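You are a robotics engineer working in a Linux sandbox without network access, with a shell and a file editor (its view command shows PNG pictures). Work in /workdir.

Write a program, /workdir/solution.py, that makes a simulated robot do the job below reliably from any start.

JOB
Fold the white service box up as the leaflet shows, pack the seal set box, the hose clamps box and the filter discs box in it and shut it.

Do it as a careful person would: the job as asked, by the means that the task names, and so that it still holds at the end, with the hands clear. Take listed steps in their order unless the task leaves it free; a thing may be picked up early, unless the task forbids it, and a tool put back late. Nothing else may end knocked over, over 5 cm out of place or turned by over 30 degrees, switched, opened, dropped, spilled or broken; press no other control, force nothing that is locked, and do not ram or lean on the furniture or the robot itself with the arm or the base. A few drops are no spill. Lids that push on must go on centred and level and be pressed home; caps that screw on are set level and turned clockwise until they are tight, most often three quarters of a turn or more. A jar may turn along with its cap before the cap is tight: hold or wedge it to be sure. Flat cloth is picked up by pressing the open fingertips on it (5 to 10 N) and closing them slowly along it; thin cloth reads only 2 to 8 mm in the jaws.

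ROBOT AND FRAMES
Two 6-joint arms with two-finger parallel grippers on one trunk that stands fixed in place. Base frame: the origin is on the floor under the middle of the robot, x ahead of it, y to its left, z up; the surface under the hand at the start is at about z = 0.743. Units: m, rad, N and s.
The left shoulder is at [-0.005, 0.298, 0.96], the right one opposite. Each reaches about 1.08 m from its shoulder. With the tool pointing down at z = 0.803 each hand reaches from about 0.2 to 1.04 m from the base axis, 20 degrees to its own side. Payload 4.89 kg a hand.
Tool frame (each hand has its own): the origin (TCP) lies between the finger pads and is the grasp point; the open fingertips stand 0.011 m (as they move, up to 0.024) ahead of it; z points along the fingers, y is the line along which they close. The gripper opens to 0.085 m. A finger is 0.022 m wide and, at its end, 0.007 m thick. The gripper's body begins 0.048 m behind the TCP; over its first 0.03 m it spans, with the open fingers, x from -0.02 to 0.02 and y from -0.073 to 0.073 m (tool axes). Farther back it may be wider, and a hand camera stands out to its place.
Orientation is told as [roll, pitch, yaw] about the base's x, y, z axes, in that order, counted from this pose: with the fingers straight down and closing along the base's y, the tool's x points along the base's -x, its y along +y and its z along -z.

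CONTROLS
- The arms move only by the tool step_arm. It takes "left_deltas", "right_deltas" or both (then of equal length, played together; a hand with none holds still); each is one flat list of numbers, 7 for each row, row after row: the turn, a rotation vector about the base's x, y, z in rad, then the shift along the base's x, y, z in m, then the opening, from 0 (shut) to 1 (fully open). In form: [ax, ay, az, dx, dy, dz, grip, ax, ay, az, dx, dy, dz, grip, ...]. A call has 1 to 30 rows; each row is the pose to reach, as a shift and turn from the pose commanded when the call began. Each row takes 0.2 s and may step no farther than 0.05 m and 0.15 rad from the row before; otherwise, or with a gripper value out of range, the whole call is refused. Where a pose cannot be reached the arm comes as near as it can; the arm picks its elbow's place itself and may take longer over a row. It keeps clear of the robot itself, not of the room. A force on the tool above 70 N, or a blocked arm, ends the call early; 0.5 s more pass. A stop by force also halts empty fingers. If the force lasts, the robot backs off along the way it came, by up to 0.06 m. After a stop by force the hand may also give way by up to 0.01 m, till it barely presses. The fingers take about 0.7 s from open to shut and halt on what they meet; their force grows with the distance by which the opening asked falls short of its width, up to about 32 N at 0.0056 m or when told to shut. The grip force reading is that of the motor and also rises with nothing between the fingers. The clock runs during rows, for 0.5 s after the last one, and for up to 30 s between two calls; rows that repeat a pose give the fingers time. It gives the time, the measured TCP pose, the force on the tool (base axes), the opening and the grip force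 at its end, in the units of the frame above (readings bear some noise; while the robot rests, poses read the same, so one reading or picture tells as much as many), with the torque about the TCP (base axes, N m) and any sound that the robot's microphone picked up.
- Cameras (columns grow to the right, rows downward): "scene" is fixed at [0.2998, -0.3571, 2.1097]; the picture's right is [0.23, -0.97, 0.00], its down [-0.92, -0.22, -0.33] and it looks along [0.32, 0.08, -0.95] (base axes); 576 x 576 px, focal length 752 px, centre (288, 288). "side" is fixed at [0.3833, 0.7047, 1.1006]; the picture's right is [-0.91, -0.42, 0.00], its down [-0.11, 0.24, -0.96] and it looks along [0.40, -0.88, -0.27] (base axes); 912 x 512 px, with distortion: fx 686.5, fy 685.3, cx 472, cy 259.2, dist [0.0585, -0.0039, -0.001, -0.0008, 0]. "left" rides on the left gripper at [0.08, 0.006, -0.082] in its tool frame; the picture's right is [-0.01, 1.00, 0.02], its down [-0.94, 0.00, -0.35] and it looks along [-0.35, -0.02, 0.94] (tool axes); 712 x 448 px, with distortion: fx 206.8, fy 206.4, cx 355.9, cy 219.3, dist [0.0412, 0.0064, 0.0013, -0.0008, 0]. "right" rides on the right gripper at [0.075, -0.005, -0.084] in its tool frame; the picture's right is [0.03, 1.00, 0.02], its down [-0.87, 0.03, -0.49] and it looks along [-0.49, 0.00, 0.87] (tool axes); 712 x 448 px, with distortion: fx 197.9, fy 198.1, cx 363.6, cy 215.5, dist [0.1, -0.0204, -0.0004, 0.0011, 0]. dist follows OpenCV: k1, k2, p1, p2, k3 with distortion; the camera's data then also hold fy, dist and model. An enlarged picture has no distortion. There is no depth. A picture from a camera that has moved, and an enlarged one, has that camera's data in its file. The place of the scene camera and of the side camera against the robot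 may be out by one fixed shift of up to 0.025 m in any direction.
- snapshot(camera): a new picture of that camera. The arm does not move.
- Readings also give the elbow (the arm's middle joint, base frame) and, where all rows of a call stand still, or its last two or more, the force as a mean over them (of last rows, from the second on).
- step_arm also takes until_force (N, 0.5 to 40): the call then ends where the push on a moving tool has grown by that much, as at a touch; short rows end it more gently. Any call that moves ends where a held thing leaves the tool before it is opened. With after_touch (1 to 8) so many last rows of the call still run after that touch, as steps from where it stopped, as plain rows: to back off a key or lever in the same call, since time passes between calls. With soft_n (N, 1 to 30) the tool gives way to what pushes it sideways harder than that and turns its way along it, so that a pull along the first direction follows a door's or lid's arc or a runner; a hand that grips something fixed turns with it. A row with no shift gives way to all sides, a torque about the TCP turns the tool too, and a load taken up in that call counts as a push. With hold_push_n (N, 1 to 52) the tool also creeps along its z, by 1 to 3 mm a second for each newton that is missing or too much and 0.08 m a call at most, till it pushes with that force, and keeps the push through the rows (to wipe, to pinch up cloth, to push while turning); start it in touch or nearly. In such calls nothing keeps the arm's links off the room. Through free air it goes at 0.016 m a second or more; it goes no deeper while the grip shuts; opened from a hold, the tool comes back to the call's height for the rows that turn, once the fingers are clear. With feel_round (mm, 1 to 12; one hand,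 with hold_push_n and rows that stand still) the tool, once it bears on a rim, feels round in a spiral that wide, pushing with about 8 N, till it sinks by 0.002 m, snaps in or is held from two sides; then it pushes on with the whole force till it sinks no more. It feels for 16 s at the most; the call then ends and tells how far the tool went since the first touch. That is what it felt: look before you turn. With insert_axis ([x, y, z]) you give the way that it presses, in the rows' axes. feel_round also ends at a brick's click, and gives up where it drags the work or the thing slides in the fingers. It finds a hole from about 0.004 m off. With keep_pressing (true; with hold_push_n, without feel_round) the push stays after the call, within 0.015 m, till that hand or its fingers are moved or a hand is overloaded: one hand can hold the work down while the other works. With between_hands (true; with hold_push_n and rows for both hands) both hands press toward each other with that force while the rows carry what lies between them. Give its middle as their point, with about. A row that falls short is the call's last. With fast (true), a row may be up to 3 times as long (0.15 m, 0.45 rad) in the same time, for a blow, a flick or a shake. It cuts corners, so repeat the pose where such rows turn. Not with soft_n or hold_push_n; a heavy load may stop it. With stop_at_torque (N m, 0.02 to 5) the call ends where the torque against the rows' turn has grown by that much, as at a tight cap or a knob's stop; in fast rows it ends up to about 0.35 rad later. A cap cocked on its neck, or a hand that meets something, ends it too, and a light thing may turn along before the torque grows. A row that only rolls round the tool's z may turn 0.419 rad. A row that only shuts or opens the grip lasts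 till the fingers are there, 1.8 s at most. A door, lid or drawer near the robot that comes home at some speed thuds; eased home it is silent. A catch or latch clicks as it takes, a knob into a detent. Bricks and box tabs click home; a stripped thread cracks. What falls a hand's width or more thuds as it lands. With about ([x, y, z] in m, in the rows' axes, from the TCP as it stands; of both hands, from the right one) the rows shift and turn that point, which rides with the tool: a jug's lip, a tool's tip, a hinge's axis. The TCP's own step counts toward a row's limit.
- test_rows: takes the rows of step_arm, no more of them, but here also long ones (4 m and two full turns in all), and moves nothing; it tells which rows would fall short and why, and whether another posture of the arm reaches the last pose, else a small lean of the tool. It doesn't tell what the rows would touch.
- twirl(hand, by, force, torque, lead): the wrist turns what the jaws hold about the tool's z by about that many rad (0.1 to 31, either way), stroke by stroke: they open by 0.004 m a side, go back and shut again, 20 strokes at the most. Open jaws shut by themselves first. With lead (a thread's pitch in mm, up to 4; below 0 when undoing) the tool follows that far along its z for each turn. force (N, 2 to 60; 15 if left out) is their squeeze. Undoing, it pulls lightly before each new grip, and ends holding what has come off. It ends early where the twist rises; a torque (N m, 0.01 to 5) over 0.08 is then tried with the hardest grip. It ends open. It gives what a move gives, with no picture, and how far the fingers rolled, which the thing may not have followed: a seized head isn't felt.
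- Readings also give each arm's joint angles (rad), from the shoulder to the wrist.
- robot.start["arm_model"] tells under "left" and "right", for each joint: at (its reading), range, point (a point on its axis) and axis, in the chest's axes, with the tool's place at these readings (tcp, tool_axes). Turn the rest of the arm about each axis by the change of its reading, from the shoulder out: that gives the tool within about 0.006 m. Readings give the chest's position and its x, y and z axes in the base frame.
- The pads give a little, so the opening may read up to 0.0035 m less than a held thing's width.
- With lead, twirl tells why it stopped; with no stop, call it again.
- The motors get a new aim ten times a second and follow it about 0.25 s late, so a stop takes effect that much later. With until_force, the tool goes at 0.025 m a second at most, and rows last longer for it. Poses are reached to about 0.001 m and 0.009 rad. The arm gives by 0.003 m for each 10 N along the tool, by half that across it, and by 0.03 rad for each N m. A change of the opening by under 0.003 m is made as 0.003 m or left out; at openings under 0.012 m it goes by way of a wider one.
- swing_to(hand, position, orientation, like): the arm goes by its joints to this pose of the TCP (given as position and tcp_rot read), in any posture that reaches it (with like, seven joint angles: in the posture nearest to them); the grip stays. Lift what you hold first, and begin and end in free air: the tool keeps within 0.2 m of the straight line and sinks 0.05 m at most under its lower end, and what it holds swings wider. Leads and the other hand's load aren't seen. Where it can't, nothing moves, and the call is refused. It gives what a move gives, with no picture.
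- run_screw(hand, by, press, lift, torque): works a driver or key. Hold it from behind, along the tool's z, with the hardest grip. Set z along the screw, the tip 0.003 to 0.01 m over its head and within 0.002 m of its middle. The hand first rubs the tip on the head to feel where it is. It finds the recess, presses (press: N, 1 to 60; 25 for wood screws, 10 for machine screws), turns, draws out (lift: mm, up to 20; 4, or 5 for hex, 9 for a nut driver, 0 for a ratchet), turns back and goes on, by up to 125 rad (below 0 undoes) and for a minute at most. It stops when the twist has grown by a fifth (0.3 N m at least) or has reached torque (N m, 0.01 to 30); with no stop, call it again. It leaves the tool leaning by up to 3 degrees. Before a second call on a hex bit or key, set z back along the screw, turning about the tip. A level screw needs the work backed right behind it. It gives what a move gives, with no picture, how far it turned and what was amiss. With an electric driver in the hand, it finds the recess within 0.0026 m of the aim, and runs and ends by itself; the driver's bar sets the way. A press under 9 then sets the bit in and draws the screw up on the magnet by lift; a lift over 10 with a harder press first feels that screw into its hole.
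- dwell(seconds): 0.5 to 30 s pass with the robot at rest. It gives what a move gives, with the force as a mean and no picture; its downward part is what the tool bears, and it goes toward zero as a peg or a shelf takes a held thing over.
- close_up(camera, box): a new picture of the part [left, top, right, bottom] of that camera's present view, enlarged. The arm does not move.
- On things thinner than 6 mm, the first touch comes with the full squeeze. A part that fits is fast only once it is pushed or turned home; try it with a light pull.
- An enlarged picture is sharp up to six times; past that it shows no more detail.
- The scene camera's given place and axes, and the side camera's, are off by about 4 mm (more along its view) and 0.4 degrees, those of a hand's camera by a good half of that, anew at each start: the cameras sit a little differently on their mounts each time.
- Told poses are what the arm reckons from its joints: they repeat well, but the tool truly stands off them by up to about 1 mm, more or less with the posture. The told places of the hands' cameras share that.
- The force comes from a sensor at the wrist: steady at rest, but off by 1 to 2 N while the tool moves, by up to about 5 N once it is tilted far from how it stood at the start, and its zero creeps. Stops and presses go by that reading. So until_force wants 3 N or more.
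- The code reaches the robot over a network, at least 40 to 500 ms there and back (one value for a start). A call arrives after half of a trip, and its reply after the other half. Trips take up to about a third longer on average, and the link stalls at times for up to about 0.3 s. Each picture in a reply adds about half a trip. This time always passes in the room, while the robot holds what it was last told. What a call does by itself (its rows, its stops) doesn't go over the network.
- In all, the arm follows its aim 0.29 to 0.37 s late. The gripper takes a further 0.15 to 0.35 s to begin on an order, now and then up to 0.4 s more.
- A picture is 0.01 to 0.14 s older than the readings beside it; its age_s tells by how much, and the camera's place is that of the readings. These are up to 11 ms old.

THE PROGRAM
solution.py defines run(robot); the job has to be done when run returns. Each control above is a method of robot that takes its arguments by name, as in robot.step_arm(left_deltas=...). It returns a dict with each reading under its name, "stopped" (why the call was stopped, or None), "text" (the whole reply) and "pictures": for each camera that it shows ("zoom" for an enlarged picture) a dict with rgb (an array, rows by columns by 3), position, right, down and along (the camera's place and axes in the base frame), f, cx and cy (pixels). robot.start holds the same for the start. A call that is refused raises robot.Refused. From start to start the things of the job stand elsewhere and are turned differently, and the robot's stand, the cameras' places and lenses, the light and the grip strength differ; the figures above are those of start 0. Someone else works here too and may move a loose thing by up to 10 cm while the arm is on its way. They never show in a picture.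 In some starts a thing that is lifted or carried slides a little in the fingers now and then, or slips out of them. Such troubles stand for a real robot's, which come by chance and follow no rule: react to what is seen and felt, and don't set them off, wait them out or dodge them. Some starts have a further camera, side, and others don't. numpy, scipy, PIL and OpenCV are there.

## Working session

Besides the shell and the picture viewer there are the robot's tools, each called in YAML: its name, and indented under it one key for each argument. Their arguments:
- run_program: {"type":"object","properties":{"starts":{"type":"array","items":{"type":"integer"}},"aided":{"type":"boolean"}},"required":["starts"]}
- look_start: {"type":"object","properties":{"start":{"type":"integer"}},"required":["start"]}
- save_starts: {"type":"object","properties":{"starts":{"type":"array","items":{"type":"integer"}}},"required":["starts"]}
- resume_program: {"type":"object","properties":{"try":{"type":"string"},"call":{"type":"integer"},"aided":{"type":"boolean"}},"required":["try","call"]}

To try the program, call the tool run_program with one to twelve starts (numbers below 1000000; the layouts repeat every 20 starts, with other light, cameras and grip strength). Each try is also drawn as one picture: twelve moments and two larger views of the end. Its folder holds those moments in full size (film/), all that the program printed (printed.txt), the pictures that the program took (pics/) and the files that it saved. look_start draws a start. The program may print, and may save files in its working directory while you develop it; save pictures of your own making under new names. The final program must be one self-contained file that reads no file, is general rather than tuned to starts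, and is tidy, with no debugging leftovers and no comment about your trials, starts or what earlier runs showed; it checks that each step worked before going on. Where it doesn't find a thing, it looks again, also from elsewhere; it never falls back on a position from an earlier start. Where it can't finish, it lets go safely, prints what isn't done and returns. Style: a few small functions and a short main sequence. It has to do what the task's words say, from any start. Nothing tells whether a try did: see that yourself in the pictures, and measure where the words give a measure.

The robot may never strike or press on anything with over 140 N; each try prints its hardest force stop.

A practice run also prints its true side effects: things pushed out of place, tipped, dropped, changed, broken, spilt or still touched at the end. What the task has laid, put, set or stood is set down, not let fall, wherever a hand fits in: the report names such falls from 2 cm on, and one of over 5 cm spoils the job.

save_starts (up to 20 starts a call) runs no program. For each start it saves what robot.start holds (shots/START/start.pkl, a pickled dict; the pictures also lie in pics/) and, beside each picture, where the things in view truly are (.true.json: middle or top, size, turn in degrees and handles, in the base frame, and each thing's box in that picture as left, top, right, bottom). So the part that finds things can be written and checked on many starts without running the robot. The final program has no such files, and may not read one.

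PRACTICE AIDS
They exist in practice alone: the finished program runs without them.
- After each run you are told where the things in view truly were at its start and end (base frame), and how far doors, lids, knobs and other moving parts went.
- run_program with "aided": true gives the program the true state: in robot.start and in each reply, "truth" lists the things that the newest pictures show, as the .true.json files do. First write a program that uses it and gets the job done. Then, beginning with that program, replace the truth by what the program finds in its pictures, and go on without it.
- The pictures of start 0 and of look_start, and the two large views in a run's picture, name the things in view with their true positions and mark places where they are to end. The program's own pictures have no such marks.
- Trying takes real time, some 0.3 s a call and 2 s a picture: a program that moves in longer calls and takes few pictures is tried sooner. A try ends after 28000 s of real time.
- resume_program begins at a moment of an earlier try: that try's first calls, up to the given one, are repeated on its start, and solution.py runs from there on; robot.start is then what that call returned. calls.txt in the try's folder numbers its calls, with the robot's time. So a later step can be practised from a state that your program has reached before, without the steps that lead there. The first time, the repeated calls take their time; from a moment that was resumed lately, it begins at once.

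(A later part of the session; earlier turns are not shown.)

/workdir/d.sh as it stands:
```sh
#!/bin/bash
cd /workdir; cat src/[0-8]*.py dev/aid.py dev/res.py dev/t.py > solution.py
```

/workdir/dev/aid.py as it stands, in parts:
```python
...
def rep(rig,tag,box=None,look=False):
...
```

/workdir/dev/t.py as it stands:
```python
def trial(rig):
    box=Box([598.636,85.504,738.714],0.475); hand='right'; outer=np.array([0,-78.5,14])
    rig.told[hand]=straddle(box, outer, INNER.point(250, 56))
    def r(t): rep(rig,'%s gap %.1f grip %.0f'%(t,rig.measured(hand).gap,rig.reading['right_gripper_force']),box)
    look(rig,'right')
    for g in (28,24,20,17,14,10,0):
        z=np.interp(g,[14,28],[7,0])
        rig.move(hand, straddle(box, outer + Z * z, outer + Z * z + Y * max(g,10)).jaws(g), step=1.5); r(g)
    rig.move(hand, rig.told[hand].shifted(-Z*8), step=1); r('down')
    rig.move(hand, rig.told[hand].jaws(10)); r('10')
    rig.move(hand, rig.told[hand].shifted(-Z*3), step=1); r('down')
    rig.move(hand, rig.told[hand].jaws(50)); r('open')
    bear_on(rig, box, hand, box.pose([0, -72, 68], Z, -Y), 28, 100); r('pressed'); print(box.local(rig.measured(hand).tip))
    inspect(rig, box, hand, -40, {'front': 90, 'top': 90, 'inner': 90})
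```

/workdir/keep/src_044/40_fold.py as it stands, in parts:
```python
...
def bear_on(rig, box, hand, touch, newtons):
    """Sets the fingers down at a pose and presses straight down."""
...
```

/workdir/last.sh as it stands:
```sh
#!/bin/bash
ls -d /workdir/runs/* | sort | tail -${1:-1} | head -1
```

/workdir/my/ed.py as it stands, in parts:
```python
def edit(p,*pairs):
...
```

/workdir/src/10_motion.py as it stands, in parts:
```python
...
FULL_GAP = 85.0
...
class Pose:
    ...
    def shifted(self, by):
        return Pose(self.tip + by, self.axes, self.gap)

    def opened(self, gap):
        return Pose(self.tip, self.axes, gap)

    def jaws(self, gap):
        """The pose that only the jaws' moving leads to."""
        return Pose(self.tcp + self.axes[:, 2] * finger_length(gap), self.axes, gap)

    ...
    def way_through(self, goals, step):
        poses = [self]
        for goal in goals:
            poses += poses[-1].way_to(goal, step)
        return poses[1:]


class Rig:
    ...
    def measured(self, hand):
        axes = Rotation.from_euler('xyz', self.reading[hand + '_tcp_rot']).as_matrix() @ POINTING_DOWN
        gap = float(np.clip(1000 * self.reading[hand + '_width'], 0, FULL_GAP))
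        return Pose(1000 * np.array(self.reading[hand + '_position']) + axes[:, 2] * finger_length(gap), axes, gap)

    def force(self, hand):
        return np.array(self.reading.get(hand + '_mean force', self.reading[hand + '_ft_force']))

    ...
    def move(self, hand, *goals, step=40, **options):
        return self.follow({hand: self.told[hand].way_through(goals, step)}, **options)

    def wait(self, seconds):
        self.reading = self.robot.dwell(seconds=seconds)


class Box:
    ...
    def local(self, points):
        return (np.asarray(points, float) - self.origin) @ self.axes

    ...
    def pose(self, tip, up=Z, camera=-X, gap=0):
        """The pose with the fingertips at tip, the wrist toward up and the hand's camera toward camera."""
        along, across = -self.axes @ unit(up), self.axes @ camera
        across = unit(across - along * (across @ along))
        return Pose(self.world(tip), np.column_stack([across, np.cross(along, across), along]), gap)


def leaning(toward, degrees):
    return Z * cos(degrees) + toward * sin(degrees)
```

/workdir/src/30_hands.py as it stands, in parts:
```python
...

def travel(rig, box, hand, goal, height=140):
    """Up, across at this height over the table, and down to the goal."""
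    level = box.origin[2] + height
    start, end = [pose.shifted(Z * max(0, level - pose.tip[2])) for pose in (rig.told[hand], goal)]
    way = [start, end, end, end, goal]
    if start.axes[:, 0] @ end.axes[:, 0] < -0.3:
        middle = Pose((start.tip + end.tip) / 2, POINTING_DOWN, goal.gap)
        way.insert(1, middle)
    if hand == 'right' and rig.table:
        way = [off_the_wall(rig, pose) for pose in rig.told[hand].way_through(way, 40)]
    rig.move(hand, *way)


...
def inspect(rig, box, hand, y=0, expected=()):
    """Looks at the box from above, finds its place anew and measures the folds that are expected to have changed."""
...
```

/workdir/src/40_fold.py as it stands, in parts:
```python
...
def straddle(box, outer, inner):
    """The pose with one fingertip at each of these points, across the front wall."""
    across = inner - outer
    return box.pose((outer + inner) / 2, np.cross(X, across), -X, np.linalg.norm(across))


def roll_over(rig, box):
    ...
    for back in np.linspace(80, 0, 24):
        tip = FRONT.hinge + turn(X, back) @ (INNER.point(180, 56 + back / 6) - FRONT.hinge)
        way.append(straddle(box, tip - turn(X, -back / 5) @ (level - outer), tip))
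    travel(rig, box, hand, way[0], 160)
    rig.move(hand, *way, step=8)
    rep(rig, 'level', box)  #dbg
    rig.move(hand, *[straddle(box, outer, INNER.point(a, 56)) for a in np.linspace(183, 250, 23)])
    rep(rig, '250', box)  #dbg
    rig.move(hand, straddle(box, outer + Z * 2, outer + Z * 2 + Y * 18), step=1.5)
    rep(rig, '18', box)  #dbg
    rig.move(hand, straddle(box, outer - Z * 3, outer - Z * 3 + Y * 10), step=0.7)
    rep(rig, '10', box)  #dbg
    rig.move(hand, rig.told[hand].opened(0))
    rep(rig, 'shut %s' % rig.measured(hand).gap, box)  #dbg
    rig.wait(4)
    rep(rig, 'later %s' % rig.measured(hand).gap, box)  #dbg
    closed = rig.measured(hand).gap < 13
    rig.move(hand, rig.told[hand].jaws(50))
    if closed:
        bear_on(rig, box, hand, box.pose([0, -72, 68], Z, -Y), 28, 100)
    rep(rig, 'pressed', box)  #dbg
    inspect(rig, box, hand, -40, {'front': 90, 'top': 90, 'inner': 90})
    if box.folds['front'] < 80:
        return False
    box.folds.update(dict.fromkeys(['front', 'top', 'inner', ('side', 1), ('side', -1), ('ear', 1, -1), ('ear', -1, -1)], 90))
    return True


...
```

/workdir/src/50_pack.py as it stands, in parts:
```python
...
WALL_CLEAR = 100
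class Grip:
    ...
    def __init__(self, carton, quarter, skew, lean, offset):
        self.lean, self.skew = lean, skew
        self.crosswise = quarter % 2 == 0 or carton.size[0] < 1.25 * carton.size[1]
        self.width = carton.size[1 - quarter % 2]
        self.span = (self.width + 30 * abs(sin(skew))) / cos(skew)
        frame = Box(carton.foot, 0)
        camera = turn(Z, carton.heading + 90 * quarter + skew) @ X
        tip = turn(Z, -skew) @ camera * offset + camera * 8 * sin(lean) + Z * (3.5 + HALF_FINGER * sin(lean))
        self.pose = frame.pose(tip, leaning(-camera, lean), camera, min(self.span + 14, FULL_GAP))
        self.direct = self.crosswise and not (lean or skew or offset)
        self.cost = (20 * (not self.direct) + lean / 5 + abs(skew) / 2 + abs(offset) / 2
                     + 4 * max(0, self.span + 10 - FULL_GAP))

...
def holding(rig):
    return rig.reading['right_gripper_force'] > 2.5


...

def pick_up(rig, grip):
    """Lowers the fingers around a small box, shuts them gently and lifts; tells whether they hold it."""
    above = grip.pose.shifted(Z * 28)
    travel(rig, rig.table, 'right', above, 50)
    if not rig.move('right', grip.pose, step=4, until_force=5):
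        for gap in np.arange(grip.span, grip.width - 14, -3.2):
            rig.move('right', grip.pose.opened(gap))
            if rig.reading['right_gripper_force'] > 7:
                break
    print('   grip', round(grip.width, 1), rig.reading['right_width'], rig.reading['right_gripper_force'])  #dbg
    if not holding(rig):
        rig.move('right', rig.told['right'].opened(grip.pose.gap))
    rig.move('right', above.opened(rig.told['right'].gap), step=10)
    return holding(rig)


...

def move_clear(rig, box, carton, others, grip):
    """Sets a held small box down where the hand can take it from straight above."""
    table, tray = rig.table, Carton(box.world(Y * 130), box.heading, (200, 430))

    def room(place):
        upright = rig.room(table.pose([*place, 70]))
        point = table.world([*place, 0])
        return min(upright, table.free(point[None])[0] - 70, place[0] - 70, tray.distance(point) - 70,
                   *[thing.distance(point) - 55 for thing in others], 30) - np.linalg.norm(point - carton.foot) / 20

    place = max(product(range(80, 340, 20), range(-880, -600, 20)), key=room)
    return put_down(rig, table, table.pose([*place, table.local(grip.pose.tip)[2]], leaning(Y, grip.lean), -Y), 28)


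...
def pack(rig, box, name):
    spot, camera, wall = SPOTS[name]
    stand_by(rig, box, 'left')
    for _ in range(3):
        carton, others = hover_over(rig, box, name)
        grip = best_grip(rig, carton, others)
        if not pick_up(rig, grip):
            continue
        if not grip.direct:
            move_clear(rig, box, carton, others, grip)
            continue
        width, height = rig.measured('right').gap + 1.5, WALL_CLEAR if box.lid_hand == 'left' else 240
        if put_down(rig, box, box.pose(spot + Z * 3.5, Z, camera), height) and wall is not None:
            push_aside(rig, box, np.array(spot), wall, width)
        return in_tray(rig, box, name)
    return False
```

```bash
cd /workdir && cat my/ed.py && python3 - <<'E'
import sys; sys.path.insert(0,'my')
from ed import edit
edit('src/40_fold.py',
(("    rig.move(hand, straddle(box, outer + Z * 2, outer + Z * 2 + Y * 18), step=1.5)","    box.folds.update(dict.fromkeys(['front'"),
'''    pinch = lambda gap, lift: straddle(box, outer + Z * lift, outer + Z * lift + Y * gap)
    rig.move(hand, pinch(28, 0), pinch(15, 6.5), pinch(10, 5), step=0.8)
    rep(rig, '10', box)  #dbg
    rig.move(hand, rig.told[hand].jaws(0))
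    for _ in range(5):
        if rig.measured(hand).gap > 11:
            rig.wait(4)
    closed = rig.measured(hand).gap < 11
    rep(rig, 'shut %s' % rig.measured(hand).gap, box)  #dbg
    rig.move(hand, pinch(10, 1).jaws(0), step=1.5)
    rig.move(hand, rig.told[hand].jaws(50))
    bear_on(rig, box, hand, box.pose([0, -72, 68], Z, -Y), 28, 100)
    rep(rig, 'pressed', box)  #dbg
    inspect(rig, box, hand, -40, {'front': 90, 'top': 90, 'inner': 90})
    if box.folds['front'] < 80 or not (closed or rig.clicks):
        return False
'''))
E
sed -n '/^def roll_over/,/^def raise_back/p' src/40_fold.py | tail -26
```

```text
def edit(p,*pairs):
    p='/workdir/'+p if '/' in p else '/workdir/src/'+p; s=open(p).read()
    for a,b in pairs:
        if isinstance(a,tuple):
            i=s.index(a[0]); j=s.index(a[1],i) if a[1] else len(s); s=s[:i]+b+s[j:]
        else:
            assert a in s,(p,a); s=s.replace(a,b)
    open(p,'w').write(s)
    travel(rig, box, hand, way[0], 160)
    rig.move(hand, *way, step=8)
    rep(rig, 'level', box)  #dbg
    rig.move(hand, *[straddle(box, outer, INNER.point(a, 56)) for a in np.linspace(183, 250, 23)])
    rep(rig, '250', box)  #dbg
    pinch = lambda gap, lift: straddle(box, outer + Z * lift, outer + Z * lift + Y * gap)
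    rig.move(hand, pinch(28, 0), pinch(15, 6.5), pinch(10, 5), step=0.8)
    rep(rig, '10', box)  #dbg
    rig.move(hand, rig.told[hand].jaws(0))
    for _ in range(5):
        if rig.measured(hand).gap > 11:
            rig.wait(4)
    closed = rig.measured(hand).gap < 11
    rep(rig, 'shut %s' % rig.measured(hand).gap, box)  #dbg
    rig.move(hand, pinch(10, 1).jaws(0), step=1.5)
    rig.move(hand, rig.told[hand].jaws(50))
    bear_on(rig, box, hand, box.pose([0, -72, 68], Z, -Y), 28, 100)
    rep(rig, 'pressed', box)  #dbg
    inspect(rig, box, hand, -40, {'front': 90, 'top': 90, 'inner': 90})
    if box.folds['front'] < 80 or not (closed or rig.clicks):
        return False
    box.folds.update(dict.fromkeys(['front', 'top', 'inner', ('side', 1), ('side', -1), ('ear', 1, -1), ('ear', -1, -1)], 90))
    return True


def raise_back(rig, box):
```

```bash
cd /workdir && python3 - <<'E'
import sys; sys.path.insert(0,'my')
from ed import edit
edit('src/40_fold.py',("not (closed or rig.clicks)","not closed"))
edit('src/50_pack.py',
("        self.pose = frame.pose(tip, leaning(-camera, lean), camera, min(self.span + 14, FULL_GAP))",
 "        self.pose = frame.pose(tip, leaning(-camera, lean), camera, self.width).jaws(min(self.span + 14, FULL_GAP))"),
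("> 2.5\n","> 1.2\n"),
(("def pick_up","def move_clear"),
'''def close_gently(rig, grip):
    """Narrows the jaws by fractions of a millimetre, each time from a wider opening: a coarser step would crush."""
    for gap in np.arange(min(grip.span + 5, FULL_GAP - 3.2), grip.width - 7, -0.4):
        rig.move('right', grip.pose.jaws(gap + 3.2), grip.pose.jaws(gap))
        if rig.reading['right_gripper_force'] > 3.2:
            return True
    return False


def pick_up(rig, grip):
    """Lowers the fingers around a small box, takes it and lifts; tells whether they hold it."""
    above = grip.pose.shifted(Z * 28)
    travel(rig, rig.table, 'right', above, 50)
    if not rig.move('right', grip.pose, step=4, until_force=5) and close_gently(rig, grip):
        print('   grip', round(grip.width, 1), round(rig.told['right'].gap, 1), rig.reading['right_width'], rig.reading['right_gripper_force'])  #dbg
        below = rig.told['right']
        rig.move('right', below.shifted(Z * 15), step=5)
        if holding(rig):
            return True
        rig.move('right', below, step=4, until_force=4)
    rig.move('right', rig.told['right'].jaws(grip.pose.gap))
    rig.move('right', above, step=10)
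    return False


def put_down(rig, frame, goal, height):
    """Carries what the hand holds to a pose, lowers it till it stands and lets go; tells whether it came along."""
    goal = goal.opened(rig.told['right'].gap)
    over = goal.shifted(Z * min(height, WALL_CLEAR))
    travel(rig, frame, 'right', over, height, 25)
    if not rig.move('right', goal.shifted(Z * 12), step=5, until_force=5):
        rig.move('right', goal.shifted(-Z * 2), step=2, until_force=4)
    arrived = holding(rig)
    print('   put', arrived, frame.local(rig.measured('right').tip), rig.force('right'), rig.reading['right_gripper_force'])  #dbg
    loose = min(rig.measured('right').gap + 7, FULL_GAP)
    rig.move('right', rig.told['right'].jaws(loose))
    rig.move('right', over.jaws(loose), step=15)
    return arrived


'''),
("rig.measured('right').gap + 1.5,","rig.measured('right').gap,"))
edit('src/30_hands.py',("goal, height=140):\n    \"\"\"Up","goal, height=140, step=40):\n    \"\"\"Up"),
("way_through(way, 40)]\n    rig.move(hand, *way)","way_through(way, step)]\n    rig.move(hand, *way, step=step)"))
E
echo "trial=None" > dev/t.py; ./d.sh; cat my/res.py
```

```text
import pickle,glob,sys,os
RES={}
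if os.path.exists('/workdir/dev/res.py'): exec(open('/workdir/dev/res.py').read())
for r in sys.argv[1:]:
    L=pickle.load(open(f'/workdir/runs/{r}/log.pkl','rb')); T=[e for e in L if 'true' in e]; e=T[len(T)//3]
    RES[r]=({h:v.round(5).tolist() for h,v in L[-1]['trim'].items()},(e['table'][0].round(1).tolist(),float(e['table'][1])),(e['true'][0].round(1).tolist(),round(float(e['true'][1]),1)))
open('/workdir/dev/res.py','w').write('RES=%r\n'%RES)
```

```bash
cd /workdir && sed -i 's/grip.pose.jaws(gap + 3.2), /grip.pose.jaws(gap + 4), /' src/50_pack.py && ./d.sh && cat > s.sh <<'E'
#!/bin/bash
# summary of the last run's tries
cd /workdir; n=${1:-$(basename $(./last.sh) | cut -c1-3)}
for d in runs/${n}_*; do echo "== $d $(tail -1 $d/calls.txt)"; grep -v '^ *$' $d/printed.txt | grep -E '!|try to|Stopped|CRASH|Error|File|grip|put |rise|END|goal|pressed|fit 0\.[0-4]| lean ' | sed 's/B=.*//' | cut -c1-170; done
E
chmod +x s.sh
```

```text
(no output)
```

run_program:
  starts: [31,35,20,24]
  aided: true

```text
start 31: the program ran to its end; ended at 1253 s after 467 calls; force stops 0; side effects: kit seals broken; picture: runs/056_start31/film.png
truly, at the start (base frame, m): white service box middle [0.69, 0.122, 0.745], turned -8.0 degrees; seal set box middle [0.711, -0.23, 0.753], turned -87.0 degrees; white service box inside top [0.691, 0.123, 0.746], turned -8.0 degrees; hose clamps box middle [0.804, -0.129, 0.753], turned -159.0 degrees; filter discs box middle [0.865, -0.046, 0.752], turned 101.0 degrees; white service box left back ear middle [0.583, 0.241, 0.745], turned to 0.0 degrees (shut 90.0, open 0.0); white service box left side middle [0.568, 0.14, 0.745], turned to -0.0 degrees (shut 90.0, open 0.0); white service box left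 lid wing middle [0.611, 0.352, 0.745], turned to 0.0 degrees (shut 90.0, open 0.0); white service box left front ear middle [0.553, 0.038, 0.745], turned to -0.0 degrees (shut 90.0, open 0.0); white service box inner wall middle [0.664, -0.057, 0.745], turned to -0.0 degrees (shut 90.0, open 0.0); white service box back wall middle [0.706, 0.23, 0.745], turned to -0.0 degrees (shut 90.0, open 0.0); white service box wall top middle [0.669, -0.022, 0.745], turned to -0.0 degrees (shut 90.0, open 0.0); white service box lid middle [0.721, 0.333, 0.745], turned to -0.0 degrees (shut 90.0, open 0.0); white service box front wall middle [0.675, 0.013, 0.745], turned to -0.0 degrees (shut 90.0, open 0.0)
truly, at the end (base frame, m): white service box middle [0.586, 0.129, 0.745], turned 11.0 degrees; seal set box middle [0.533, 0.121, 0.756], turned 101.0 degrees; white service box inside top [0.586, 0.131, 0.746], turned 11.0 degrees; hose clamps box middle [0.604, 0.168, 0.756], turned -169.0 degrees; filter discs box middle [0.615, 0.107, 0.755], turned 101.0 degrees; white service box back wall middle [0.571, 0.205, 0.777], turned to 88.2 degrees (shut 90.0, open 0.0); white service box wall top middle [0.601, 0.057, 0.81], turned to 90.1 degrees (shut 90.0, open 0.0); white service box left back ear middle [0.511, 0.188, 0.777], turned to 90.8 degrees (shut 90.0, open 0.0); white service box right back ear middle [0.633, 0.212, 0.777], turned to 90.7 degrees (shut 90.0, open 0.0); white service box lid middle [0.585, 0.136, 0.807], turned to 93.6 degrees (shut 90.0, open 0.0); white service box front wall middle [0.601, 0.054, 0.777], turned to 89.6 degrees (shut 90.0, open 0.0); white service box inner wall middle [0.6, 0.061, 0.778], turned to 89.3 degrees (shut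 90.0, open 0.0); white service box lid flap middle [0.599, 0.065, 0.777], turned to 86.3 degrees (shut 90.0, open 0.0); white service box left front ear middle [0.54, 0.045, 0.777], turned to 89.6 degrees (shut 90.0, open 0.0); white service box right front ear middle [0.662, 0.069, 0.777], turned to 89.6 degrees (shut 90.0, open 0.0); white service box left lid wing middle [0.502, 0.117, 0.783], turned to 94.7 degrees (shut 90.0, open 0.0)
truly, parts that move: white service box left back ear turns from 90 (shut) to 0 (open) degrees: 0 at the start, -42.5 to 160.4 on the way, 90.8 at the end; white service box left side turns from 90 (shut) to 0 (open) degrees: -0 at the start, -0 to 150.6 on the way, 89.7 at the end; white service box left lid wing turns from 90 (shut) to 0 (open) degrees: 0 at the start, 0 to 161.2 on the way, 94.7 at the end; white service box left front ear turns from 90 (shut) to 0 (open) degrees: -0 at the start, -42.6 to 159.8 on the way, 89.6 at the end; white service box inner wall turns from 90 (shut) to 0 (open) degrees: -0 at the start, -0 to 98.8 on the way, 89.3 at the end; white service box back wall turns from 90 (shut) to 0 (open) degrees: -0 at the start, -0 to 90.5 on the way, 88.2 at the end; white service box wall top turns from 90 (shut) to 0 (open) degrees: -0 at the start, -0 to 97.2 on the way, 90.1 at the end; white service box lid turns from 90 (shut) to 0 (open) degrees: -0 at the start, -0 to 93.6 on the way, 93.6 at the end

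start 35: the program ran to its end; ended at 1350 s after 474 calls; force stops 0; side effects: none; picture: runs/056_start35/film.png
truly, at the start (base frame, m): white service box middle [0.576, 0.096, 0.733], turned 158.0 degrees; seal set box middle [0.482, -0.33, 0.74], turned -141.0 degrees; white service box inside top [0.576, 0.095, 0.734], turned 158.0 degrees; hose clamps box middle [0.524, -0.446, 0.74], turned 78.0 degrees; filter discs box middle [0.652, -0.414, 0.74], turned 48.0 degrees; white service box back wall middle [0.535, -0.005, 0.733], turned to -0.0 degrees (shut 90.0, open 0.0); white service box right side middle [0.461, 0.143, 0.733], turned to -0.0 degrees (shut 90.0, open 0.0); white service box front wall middle [0.618, 0.197, 0.733], turned to -0.0 degrees (shut 90.0, open 0.0); white service box right back ear middle [0.423, 0.048, 0.733], turned to 0.0 degrees (shut 90.0, open 0.0); white service box left side middle [0.691, 0.049, 0.733], turned to -0.0 degrees (shut 90.0, open 0.0); white service box left back ear middle [0.652, -0.046, 0.733], turned to 0.0 degrees (shut 90.0, open 0.0); white service box right front ear middle [0.5, 0.238, 0.733], turned to -0.0 degrees (shut 90.0, open 0.0); white service box wall top middle [0.631, 0.231, 0.733], turned to -0.0 degrees (shut 90.0, open 0.0); white service box left front ear middle [0.73, 0.144, 0.733], turned to -0.0 degrees (shut 90.0, open 0.0); white service box lid middle [0.496, -0.101, 0.733], turned to 0.0 degrees (shut 90.0, open 0.0); white service box inner wall middle [0.645, 0.263, 0.733], turned to -0.0 degrees (shut 90.0, open 0.0)
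truly, at the end (base frame, m): white service box middle [0.537, 0.224, 0.733], turned -176.0 degrees; seal set box middle [0.488, 0.22, 0.743], turned 93.0 degrees; white service box inside top [0.537, 0.223, 0.734], turned -176.0 degrees; hose clamps box middle [0.567, 0.194, 0.743], turned -176.0 degrees; filter discs box middle [0.56, 0.254, 0.743], turned 3.0 degrees; white service box wall top middle [0.532, 0.298, 0.798], turned to 88.5 degrees (shut 90.0, open 0.0); white service box lid middle [0.537, 0.217, 0.794], turned to 94.4 degrees (shut 90.0, open 0.0); white service box inner wall middle [0.532, 0.294, 0.766], turned to 90.8 degrees (shut 90.0, open 0.0); white service box front wall middle [0.532, 0.301, 0.765], turned to 89.6 degrees (shut 90.0, open 0.0); white service box lid flap middle [0.532, 0.289, 0.763], turned to 85.5 degrees (shut 90.0, open 0.0); white service box left front ear middle [0.594, 0.302, 0.765], turned to 89.6 degrees (shut 90.0, open 0.0); white service box right front ear middle [0.47, 0.293, 0.765], turned to 89.6 degrees (shut 90.0, open 0.0); white service box left lid wing middle [0.622, 0.226, 0.77], turned to 95.0 degrees (shut 90.0, open 0.0); white service box left side middle [0.628, 0.231, 0.765], turned to 89.9 degrees (shut 90.0, open 0.0); white service box right lid wing middle [0.453, 0.214, 0.77], turned to 94.9 degrees (shut 90.0, open 0.0); white service box right side middle [0.446, 0.218, 0.765], turned to 90.2 degrees (shut 90.0, open 0.0)
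truly, parts that move: white service box back wall turns from 90 (shut) to 0 (open) degrees: -0 at the start, -0 to 90.5 on the way, 88.2 at the end; white service box right side turns from 90 (shut) to 0 (open) degrees: -0 at the start, -0 to 152.6 on the way, 90.2 at the end; white service box front wall turns from 90 (shut) to 0 (open) degrees: -0 at the start, -0 to 90.5 on the way, 89.6 at the end; white service box right back ear turns from 90 (shut) to 0 (open) degrees: 0 at the start, -50 to 159.2 on the way, 89.9 at the end; white service box left side turns from 90 (shut) to 0 (open) degrees: -0 at the start, -0 to 150.4 on the way, 89.9 at the end; white service box left back ear turns from 90 (shut) to 0 (open) degrees: 0 at the start, -41.5 to 160 on the way, 89.8 at the end; white service box right front ear turns from 90 (shut) to 0 (open) degrees: -0 at the start, -50.1 to 160.4 on the way, 89.6 at the end; white service box wall top turns from 90 (shut) to 0 (open) degrees: -0 at the start, -0.5 to 97 on the way, 88.5 at the end

start 20: the program ran to its end; ended at 1171 s after 468 calls; force stops 0; side effects: none; picture: runs/056_start20/film.png
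truly, at the start (base frame, m): white service box middle [0.679, -0.151, 0.745], turned -32.0 degrees; seal set box middle [0.77, -0.555, 0.752], turned -166.0 degrees; white service box inside top [0.68, -0.149, 0.746], turned -32.0 degrees; hose clamps box middle [0.725, -0.455, 0.753], turned 131.0 degrees; filter discs box middle [0.6, -0.465, 0.752], turned 48.0 degrees; white service box left side middle [0.573, -0.086, 0.745], turned to -0.0 degrees (shut 90.0, open 0.0); white service box left back ear middle [0.627, 0.002, 0.745], turned to 0.0 degrees (shut 90.0, open 0.0); white service box left front ear middle [0.519, -0.173, 0.745], turned to -0.0 degrees (shut 90.0, open 0.0); white service box left lid wing middle [0.698, 0.092, 0.745], turned to 0.0 degrees (shut 90.0, open 0.0); white service box back wall middle [0.736, -0.058, 0.745], turned to -0.0 degrees (shut 90.0, open 0.0); white service box front wall middle [0.621, -0.244, 0.745], turned to -0.0 degrees (shut 90.0, open 0.0); white service box lid middle [0.791, 0.031, 0.745], turned to -0.0 degrees (shut 90.0, open 0.0); white service box wall top middle [0.602, -0.274, 0.745], turned to -0.0 degrees (shut 90.0, open 0.0); white service box inner wall middle [0.584, -0.304, 0.745], turned to -0.0 degrees (shut 90.0, open 0.0); white service box right side middle [0.784, -0.216, 0.745], turned to -0.0 degrees (shut 90.0, open 0.0); white service box right back ear middle [0.838, -0.129, 0.745], turned to 0.0 degrees (shut 90.0, open 0.0)
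truly, at the end (base frame, m): white service box middle [0.696, 0.075, 0.745], turned -14.0 degrees; seal set box middle [0.647, 0.091, 0.755], turned -104.0 degrees; white service box inside top [0.697, 0.077, 0.746], turned -14.0 degrees; hose clamps box middle [0.732, 0.107, 0.756], turned 166.0 degrees; filter discs box middle [0.715, 0.048, 0.755], turned -104.0 degrees; white service box back wall middle [0.715, 0.151, 0.778], turned to 88.2 degrees (shut 90.0, open 0.0); white service box wall top middle [0.678, 0.004, 0.81], turned to 87.9 degrees (shut 90.0, open 0.0); white service box right back ear middle [0.774, 0.131, 0.778], turned to 90.1 degrees (shut 90.0, open 0.0); white service box left back ear middle [0.654, 0.161, 0.778], turned to 90.2 degrees (shut 90.0, open 0.0); white service box lid middle [0.698, 0.082, 0.808], turned to 93.7 degrees (shut 90.0, open 0.0); white service box front wall middle [0.678, 0.001, 0.778], turned to 89.6 degrees (shut 90.0, open 0.0); white service box inner wall middle [0.679, 0.008, 0.778], turned to 91.4 degrees (shut 90.0, open 0.0); white service box lid flap middle [0.68, 0.012, 0.777], turned to 86.2 degrees (shut 90.0, open 0.0); white service box right front ear middle [0.739, -0.011, 0.778], turned to 89.6 degrees (shut 90.0, open 0.0); white service box left front ear middle [0.618, 0.019, 0.778], turned to 89.6 degrees (shut 90.0, open 0.0); white service box right lid wing middle [0.78, 0.059, 0.783], turned to 94.4 degrees (shut 90.0, open 0.0)
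truly, parts that move: white service box left side turns from 90 (shut) to 0 (open) degrees: -0 at the start, -0 to 150.6 on the way, 89.9 at the end; white service box left back ear turns from 90 (shut) to 0 (open) degrees: 0 at the start, -42.5 to 159.5 on the way, 90.2 at the end; white service box left front ear turns from 90 (shut) to 0 (open) degrees: -0 at the start, -42.6 to 159.1 on the way, 89.6 at the end; white service box left lid wing turns from 90 (shut) to 0 (open) degrees: 0 at the start, 0 to 161 on the way, 94.6 at the end; white service box back wall turns from 90 (shut) to 0 (open) degrees: -0 at the start, -0 to 90.4 on the way, 88.2 at the end; white service box front wall turns from 90 (shut) to 0 (open) degrees: -0 at the start, -0 to 90.4 on the way, 89.6 at the end; white service box lid turns from 90 (shut) to 0 (open) degrees: -0 at the start, -0 to 93.7 on the way, 93.7 at the end; white service box wall top turns from 90 (shut) to 0 (open) degrees: -0 at the start, -0 to 97.3 on the way, 87.9 at the end

start 24: the program ran to its end; ended at 1335 s after 439 calls; force stops 0; side effects: kit clamps was dropped, not set down; hose clamps box was let fall 6 cm into its place; picture: runs/056_start24/film.png
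truly, at the start (base frame, m): white service box middle [0.518, 0.146, 0.75], turned 33.0 degrees; seal set box middle [0.624, -0.171, 0.757], turned -28.0 degrees; white service box inside top [0.517, 0.147, 0.751], turned 33.0 degrees; hose clamps box middle [0.773, -0.23, 0.758], turned 124.0 degrees; filter discs box middle [0.624, -0.262, 0.757], turned -9.0 degrees; white service box front wall middle [0.578, 0.054, 0.75], turned to -0.0 degrees (shut 90.0, open 0.0); white service box right side middle [0.622, 0.213, 0.75], turned to -0.0 degrees (shut 90.0, open 0.0); white service box back wall middle [0.459, 0.237, 0.75], turned to -0.0 degrees (shut 90.0, open 0.0); white service box wall top middle [0.597, 0.024, 0.75], turned to -0.0 degrees (shut 90.0, open 0.0); white service box right front ear middle [0.678, 0.127, 0.75], turned to -0.0 degrees (shut 90.0, open 0.0); white service box left side middle [0.414, 0.078, 0.75], turned to -0.0 degrees (shut 90.0, open 0.0); white service box right back ear middle [0.566, 0.299, 0.75], turned to 0.0 degrees (shut 90.0, open 0.0); white service box inner wall middle [0.617, -0.006, 0.75], turned to -0.0 degrees (shut 90.0, open 0.0); white service box left front ear middle [0.47, -0.008, 0.75], turned to -0.0 degrees (shut 90.0, open 0.0); white service box left back ear middle [0.358, 0.164, 0.75], turned to 0.0 degrees (shut 90.0, open 0.0); white service box lid middle [0.402, 0.324, 0.75], turned to -0.0 degrees (shut 90.0, open 0.0)
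truly, at the end (base frame, m): white service box middle [0.565, 0.179, 0.75], turned 12.0 degrees; seal set box middle [0.521, 0.173, 0.76], turned -77.0 degrees; white service box inside top [0.565, 0.181, 0.751], turned 12.0 degrees; hose clamps box middle [0.539, 0.115, 0.772], turned 12.0 degrees; filter discs box middle [0.624, -0.262, 0.757], turned -9.0 degrees; white service box lid flap middle [0.512, 0.427, 0.883], turned to 61.6 degrees (shut 90.0, open 0.0); white service box left lid wing middle [0.443, 0.343, 0.84], turned to 95.1 degrees (shut 90.0, open 0.0); white service box wall top middle [0.58, 0.107, 0.814], turned to 93.3 degrees (shut 90.0, open 0.0); white service box right front ear middle [0.641, 0.12, 0.782], turned to 89.6 degrees (shut 90.0, open 0.0); white service box lid middle [0.524, 0.37, 0.817], turned to 5.2 degrees (shut 90.0, open 0.0); leaflet middle [0.979, -0.006, 0.881], turned 116.0 degrees; white service box front wall middle [0.581, 0.104, 0.782], turned to 89.6 degrees (shut 90.0, open 0.0); white service box right side middle [0.655, 0.198, 0.782], turned to 89.7 degrees (shut 90.0, open 0.0); white service box inner wall middle [0.58, 0.111, 0.782], turned to 86.0 degrees (shut 90.0, open 0.0); white service box right lid wing middle [0.609, 0.378, 0.84], turned to 94.8 degrees (shut 90.0, open 0.0); white service box left front ear middle [0.52, 0.094, 0.782], turned to 89.6 degrees (shut 90.0, open 0.0)
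truly, parts that move: white service box front wall turns from 90 (shut) to 0 (open) degrees: -0 at the start, -0 to 90.5 on the way, 89.6 at the end; white service box right side turns from 90 (shut) to 0 (open) degrees: -0 at the start, -0 to 148.7 on the way, 89.7 at the end; white service box back wall turns from 90 (shut) to 0 (open) degrees: -0 at the start, -0 to 84.9 on the way, 26.9 at the end; white service box wall top turns from 90 (shut) to 0 (open) degrees: -0 at the start, -1.1 to 95.9 on the way, 93.3 at the end; white service box right front ear turns from 90 (shut) to 0 (open) degrees: -0 at the start, -34.5 to 160.3 on the way, 89.6 at the end; white service box left side turns from 90 (shut) to 0 (open) degrees: -0 at the start, -0 to 150.9 on the way, 89.8 at the end; white service box right back ear turns from 90 (shut) to 0 (open) degrees: 0 at the start, -34.4 to 161.4 on the way, 93.8 at the end; white service box inner wall turns from 90 (shut) to 0 (open) degrees: -0 at the start, -1.6 to 109.6 on the way, 86 at the end
```

```bash
cd /workdir; ./s.sh
```

```text
== runs/056_start20 468 1171.2 s snapshot
goal [ 120. -390.    0.] [234.3   7.1 117.3  50.2  20.  388.9 261.9 273.1]
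   ! 146 heard: click, click
[148] pressed t=427 FL [ 3.  -0.4 29.1] FR [-2.3 -1.  24.7] sR=89 wt=88 iw=91
[232] seal s [-0.3 -0.4  0.   1.7  2.8] [ 0.8  0.4 -0.3  1.1  1.5] lean 45 skew 0 cost 29 29
   ! 255 stopped in row 2 (right hand): the held thing left the tool; the commanded pose is now the measured one
   grip 72.1 68.7 0.0703 6.3
   put True [ 280.1 -759.8   12.6] [-0.9 -0.5  0. ] 5.1
[266] seal s [-0.2 -1.1 -0.6  1.   1.4] [ 0.8 -0.9 -0.3 -0.2  1.3] lean 0 skew 0 cost 0 0
   grip 48.3 45.7 0.0473 3.5
   put True [-23.6   2.    6.6] [-0.5 -0.9  2.3] 3.1
[305] hose c [ 1.  -2.1 -0.1  1.5  1. ] [ 1.4 -1.7 -0.3  0.1 -2. ] lean 15 skew 0 cost 23 23
   grip 71.1 69.3 0.0708 3.5
   put True [ 260.  -799.8    9.6] [ 0.3 -0.4 -0.7] 3.4
[335] hose c [ 0.3 -1.5  1.2  0.5  1.4] [ 0.6 -1.3  0.7  0.   0.6] lean 0 skew 0 cost 0 0
   grip 46.6 44.0 0.0451 4.9
   put True [26.5  3.5  5.8] [-0.1 -1.1  2. ] 5.1
[374] filter [ 0.6 -0.1  2.8  3.7  0.5] [-1.2  0.8  1.1  2.1  0.6] lean 25 skew 0 cost 25 25
   grip 48.6 46.0 0.0473 9.6
   put True [ 140.4 -799.9    8.3] [-0.1 -0.7 -0.9] 4.9
[406] filter [ 0.4 -1.2  1.9  3.8  0.6] [ 1.1 -1.2  0.3  1.2  0.3] lean 0 skew 0 cost 0 0
   ! 428 stopped in row 2 (right hand): the held thing left the tool; the commanded pose is now the measured one
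   grip 48.3 45.3 0.0473 5.0
   put True [ 25.2 -24.7   6.5] [ 0.  -0.9 -0.2] 5.1
[463] rise -2.0 t=1164 FL [ 2.8 -2.1 -0.1] FR [ 1.2 -0.7 -1.1] sR=90 ebL=90 ebR=90 bw=88 lid=94
[468] END t=1171 FL [ 2.4 -2.5 -0.3] FR [ 0.6 -0.6 -1.1] flap=86
== runs/056_start24 439 1334.2 s snapshot
goal [ 180. -560.    0.] [  3.4  26.2   1.8   0.  190.   38.8 159.4 140. ]
The try to raise the front wall did not work.
   ! 154 heard: click, click
[157] pressed t=522 FL [ 1.8 -2.5 30.6] FR [-1.5 -0.1 26.8] wt=89 iw=90 
[237] seal s [-0.1  1.  -0.3  2.3  1. ] [-0.1  1.3 -0.5  0.4 -0.3] lean 35 skew 0 cost 27 27
   ! 257 stopped in row 2 (right hand): the held thing left the tool; the commanded pose is now the measured one
   grip 51.7 49.5 0.0512 4.3
   ! 260 stopped in row 11 (right hand): the held thing left the tool; the commanded pose is now the measured one
   put True [ 159.8 -799.6   22.1] [ 1.9 -0.9 -0.3] 4.5
[268] seal s [0.1 1.1 0.4 2.5 0.3] [-0.   0.4  0.7 -0.7 -0.4] lean 0 skew 0 cost 0 0
   ! 288 stopped in row 2 (right hand): the held thing left the tool; the commanded pose is now the measured one
   ! 289 stopped in row 2 (right hand): the held thing left the tool; the commanded pose is now the measured one
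   grip 51.6 49.4 0.0512 6.4
   put True [-24.    2.7   6.7] [ 0.2 -0.8  0.4] 4.5
[301] look fit 0.41 moved [-4.8 -1.3] err [ 2.  -0.3] 0.2 ('seal', [-44.0, 3.0, 12.0], -89)
[308] hose c [ 0.1 -1.2 -0.7  1.9 -0.6] [ 0.5 -0.  -0.1 -0.4  0.4] lean 25 skew 0 cost 25 25
   ! 330 stopped in row 2 (right hand): the held thing left the tool; the commanded pose is now the measured one
   grip 42.4 39.8 0.0415 4.5
   put True [ 299.6 -799.9    8.4] [ 1.6  0.  -0.6] 4.4
[340] hose c [ 1.2 -2.1 -2.2  0.1 -1.5] [ 0.1  0.8 -0.4  0.7  0.6] lean 0 skew 0 cost 0 0
   grip 42.6 40.0 0.0415 4.7
   put True [27.   3.2 70.4] [ 1.2 -0.6 -1.1] 4.6
[373] look fit 0.17 moved [-1.8 -2.2] err [ -66.2 -103.1] 4.1 ('seal', [-44.0, 4.0, 12.0], -89) ('hose', [-39.0, -58.0, 24.0], 0)
[377] look fit 0.09 moved [3.8 9.1] err [-179.3  -14.6] -5.6 ('seal', [-44.0, 4.0, 12.0], -89) ('hose', [-39.0, -58.0, 24.0], 0)
The try to pack the hose clamps box broke off: the box was lost from sight.
[390] hose c [  7.6  22.9 -76.7  15.5   2.9] [ 12.3   6.5 -75.4  11.    0.7] lean 0 skew 0 cost 0 9
[392] hose c [ 12.3   6.5 -75.4  11.    0.7] [ 10.9  10.7 -75.8  12.4   1.4] lean 0 skew 0 cost 0 0
The try to pack the hose clamps box broke off: the hose clamps box was not found.
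The try to pack the hose clamps box broke off: the hose clamps box was not found.
The try to pack the hose clamps box broke off: the hose clamps box was not found.
Stopped: could not pack the hose clamps box. Not done: pack the hose clamps box, pack the filter discs box, shut the lid.
[439] END t=1334 FL [ 0.4 -0.8 -0.5] FR [ 0.8 -0.7 -0.5] wt=93 iw=86 lid=5 flap=62 
== runs/056_start31 467 1252.7 s snapshot
goal [ 120. -550.    0.] [  7.2  30.4  14.   85.6 180.   96.6 119.8 196.9]
   ! 139 heard: click, click
[147] pressed t=451 FL [ 3.1 -0.9 28.5] FR [-1.2 -0.5 29.6] wt=90 iw=89
[228] seal s [0.1 1.1 0.7 4.9 3.9] [0.1 0.4 0.3 1.6 2.2] lean 15 skew 0 cost 23 23
   ! 252 heard: crack
   grip 51.2 47.8 0.0428 34.9
   ! 253 stopped in row 1 (right hand): the held thing left the tool; the commanded pose is now the measured one
[261] seal s [-0.1  1.4  0.7  3.3 -0.9] [ 0.2  0.5  0.1  0.8 -2.7] lean 15 skew 0 cost 23 23
   grip 46.3 42.5 0.0435 5.4
   put True [ 140.  -820.1    6.4] [ 0.8 -0.9  1.2] 5.0
[296] seal s [ 0.6  1.6 -0.4  3.6 -1. ] [ 0.3  0.8 -0.4  1.1 -3. ] lean 0 skew 0 cost 0 0
   grip 46.0 43.0 0.0435 3.4
   put True [-24.2   1.9   5.9] [ 0.3 -0.5  1.4] 3.4
[337] hose c [-1.3 -0.1  0.4  1.4  4. ] [-0.5  0.2  0.2  0.2  1.7] lean 0 skew 0 cost 0 0
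   grip 46.7 44.5 0.0456 4.1
   put True [27.9  3.5  6.7] [ 0.5 -1.2  1.9] 3.4
[375] filter [-0.7 -0.6  1.   5.1  2.2] [ 0.3 -0.1 -0.1  2.6  1. ] lean 15 skew 0 cost 23 23
   grip 55.0 52.8 0.0532 3.3
   put True [ 319.7 -780.9    7.8] [ 0.2 -1.   0.7] 2.6
[406] filter [ 0.4  1.  -0.3  4.3  1.4] [ 0.1  0.2 -0.3  1.9  0.9] lean 0 skew 0 cost 0 0
   grip 54.9 52.3 0.0532 4.5
   put True [ 25.  -25.7   5.9] [ 0.7 -0.4  3.3] 5.0
[462] rise -2.0 t=1244 FL [1.6 1.  2.1] FR [ 0.6 -0.5  0.7] sR=90 ebL=91 ebR=91 bw=88 lid=94
[467] END t=1252 FL [1.4 0.4 2.3] FR [ 0.7 -0.5  0.6] flap=86
== runs/056_start35 474 1349.9 s snapshot
goal [ 200. -340.    0.] [ 18.3  47.2  10.3  10.  100.  729.4 845.1 823. ]
   ! 141 heard: click, click
[142] pressed t=461 FL [-3.7  1.7 23.6] FR [-0.8 -0.1 28.3] wt=89 iw=90 
[220] seal s [-0.4  0.7  0.6  2.9  2.3] [ 0.1 -0.1  0.2  0.6  1.1] lean 25 skew 0 cost 25 25
   grip 51.1 48.9 0.0497 3.3
   put True [ 141.2 -800.4    8.5] [-0.1  0.6 -0.6] 4.1
[251] seal s [0.2 1.1 0.  3.3 2.3] [-0.4  0.2  0.7 -0.6  0.3] lean 0 skew 0 cost 0 0
   grip 50.3 48.9 0.05 4.5
   put True [-24.1   2.6   5.7] [-0.2  0.7  0.7] 5.0
[288] hose c [ 2.1 -0.3 -0.4  1.1  0.4] [ 1.5  0.1 -0.3 -1.1  0.1] lean 35 skew 0 cost 27 27
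   grip 48.1 47.1 0.0479 4.0
   put True [ 180.  -799.6   10.4] [0.7 0.  0.8] 3.5
[316] hose c [ 0.6 -0.6 -0.4 -0.5 -0.5] [-0.   0.7 -0.  -1.3  0.2] lean 0 skew 0 cost 0 0
   grip 48.2 46.8 0.0479 5.4
   put True [27.4  3.   7. ] [ 0.4 -0.3  0.2] 5.6
[353] filter [-0.7  0.8  4.3  6.1  3.2] [-0.2  0.4  0.4  3.3  2.2] lean 45 skew 0 cost 29 29
   grip 58.3 54.1 0.0551 4.6
   put True [ 319.8 -799.8   11.7] [0.3 0.2 0.7] 5.3
[389] filter [-0.6 -0.7  2.3  3.   3.3] [-1.   0.1  1.9  1.5  0.8] lean 0 skew 0 cost 0 0
   grip 56.5 54.7 0.0554 4.3
   put True [ 24.7 -24.6   6.1] [ 0.5 -0.9  0.5] 4.1
[442] rise -9.0 t=1274 FL [-0.7  0.7  1. ] FR [0.4 0.9 1.1] ebL=92 bw=88 lid=94
The try to shut the lid did not work.
[445] look fit 0.39 moved [4.8 5.1] err [4.4 6.6] -4.1 back 114/88 lid 21/94 ('seal', [-49.0, 1.0, 12.0], -90) ('hose', [28.0, 33.0, 12.0], -360) ('filt', [26.0, -28.0, 1
[447] look fit 0.37 moved [ -4.3 106. ] err [ -7.3 112.1] -6.3 back 26/88 lid 5/94 ('seal', [-49.0, 1.0, 12.0], -90) ('hose', [28.0, 33.0, 12.0], -360) ('filt', [26.0, -2
[449] look fit 0.34 moved [-0.4  0.9] err [ -7.8 113. ] -7.1 back 23/88 lid 3/94 ('seal', [-49.0, 1.0, 12.0], -90) ('hose', [28.0, 33.0, 12.0], -360) ('filt', [26.0, -28.
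The try to shut the lid broke off: the right arm would come too near the wall.
[458] look fit 0.41 moved [-0.6 -0.1] err [ -7.9 112.9] -4.5 back 113/88 lid 3/94 ('seal', [-49.0, 1.0, 12.0], -91) ('hose', [28.0, 33.0, 12.0], -360) ('filt', [25.0, -28
[460] look fit 0.34 moved [ 0.6 39.6] err [-10.9 152.4] -7.2 back 22/88 lid 4/94 ('seal', [-49.0, 1.0, 12.0], -91) ('hose', [28.0, 33.0, 12.0], -360) ('filt', [25.0, -28.
[462] look fit 0.33 moved [2.9 0.8] err [ -8.2 153.6] -10.5 back 99/88 lid 3/94 ('seal', [-49.0, 1.0, 12.0], -91) ('hose', [28.0, 33.0, 12.0], -360) ('filt', [25.0, -28.0
The try to shut the lid broke off: the box was lost from sight.
[465] look fit 0.42 moved [-1.4 -1.6] err [-12.1 150.6] -5.2 back 104/88 lid 3/94 ('seal', [-49.0, 1.0, 12.0], -91) ('hose', [28.0, 33.0, 12.0], -360) ('filt', [25.0, -28
[467] look fit 0.37 moved [-96.2 101.6] err [-117.1  243.1] -6.7 back 11/88 lid 2/94 ('seal', [-49.0, 1.0, 12.0], -91) ('hose', [28.0, 33.0, 12.0], -360) ('filt', [25.0, 
[469] look fit 0.18 moved [ 4.8 13.3] err [-113.8  256.9] -7.4 back 24/88 lid 4/94 ('seal', [-49.0, 1.0, 12.0], -91) ('hose', [28.0, 33.0, 12.0], -360) ('filt', [25.0, -2
The try to shut the lid broke off: the box was lost from sight.
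Stopped: could not shut the lid. Not done: shut the lid.
[474] END t=1350 FL [-0.8 -1.2 -0.3] FR [ 0.8 -0.1 -0. ] flap=86
```

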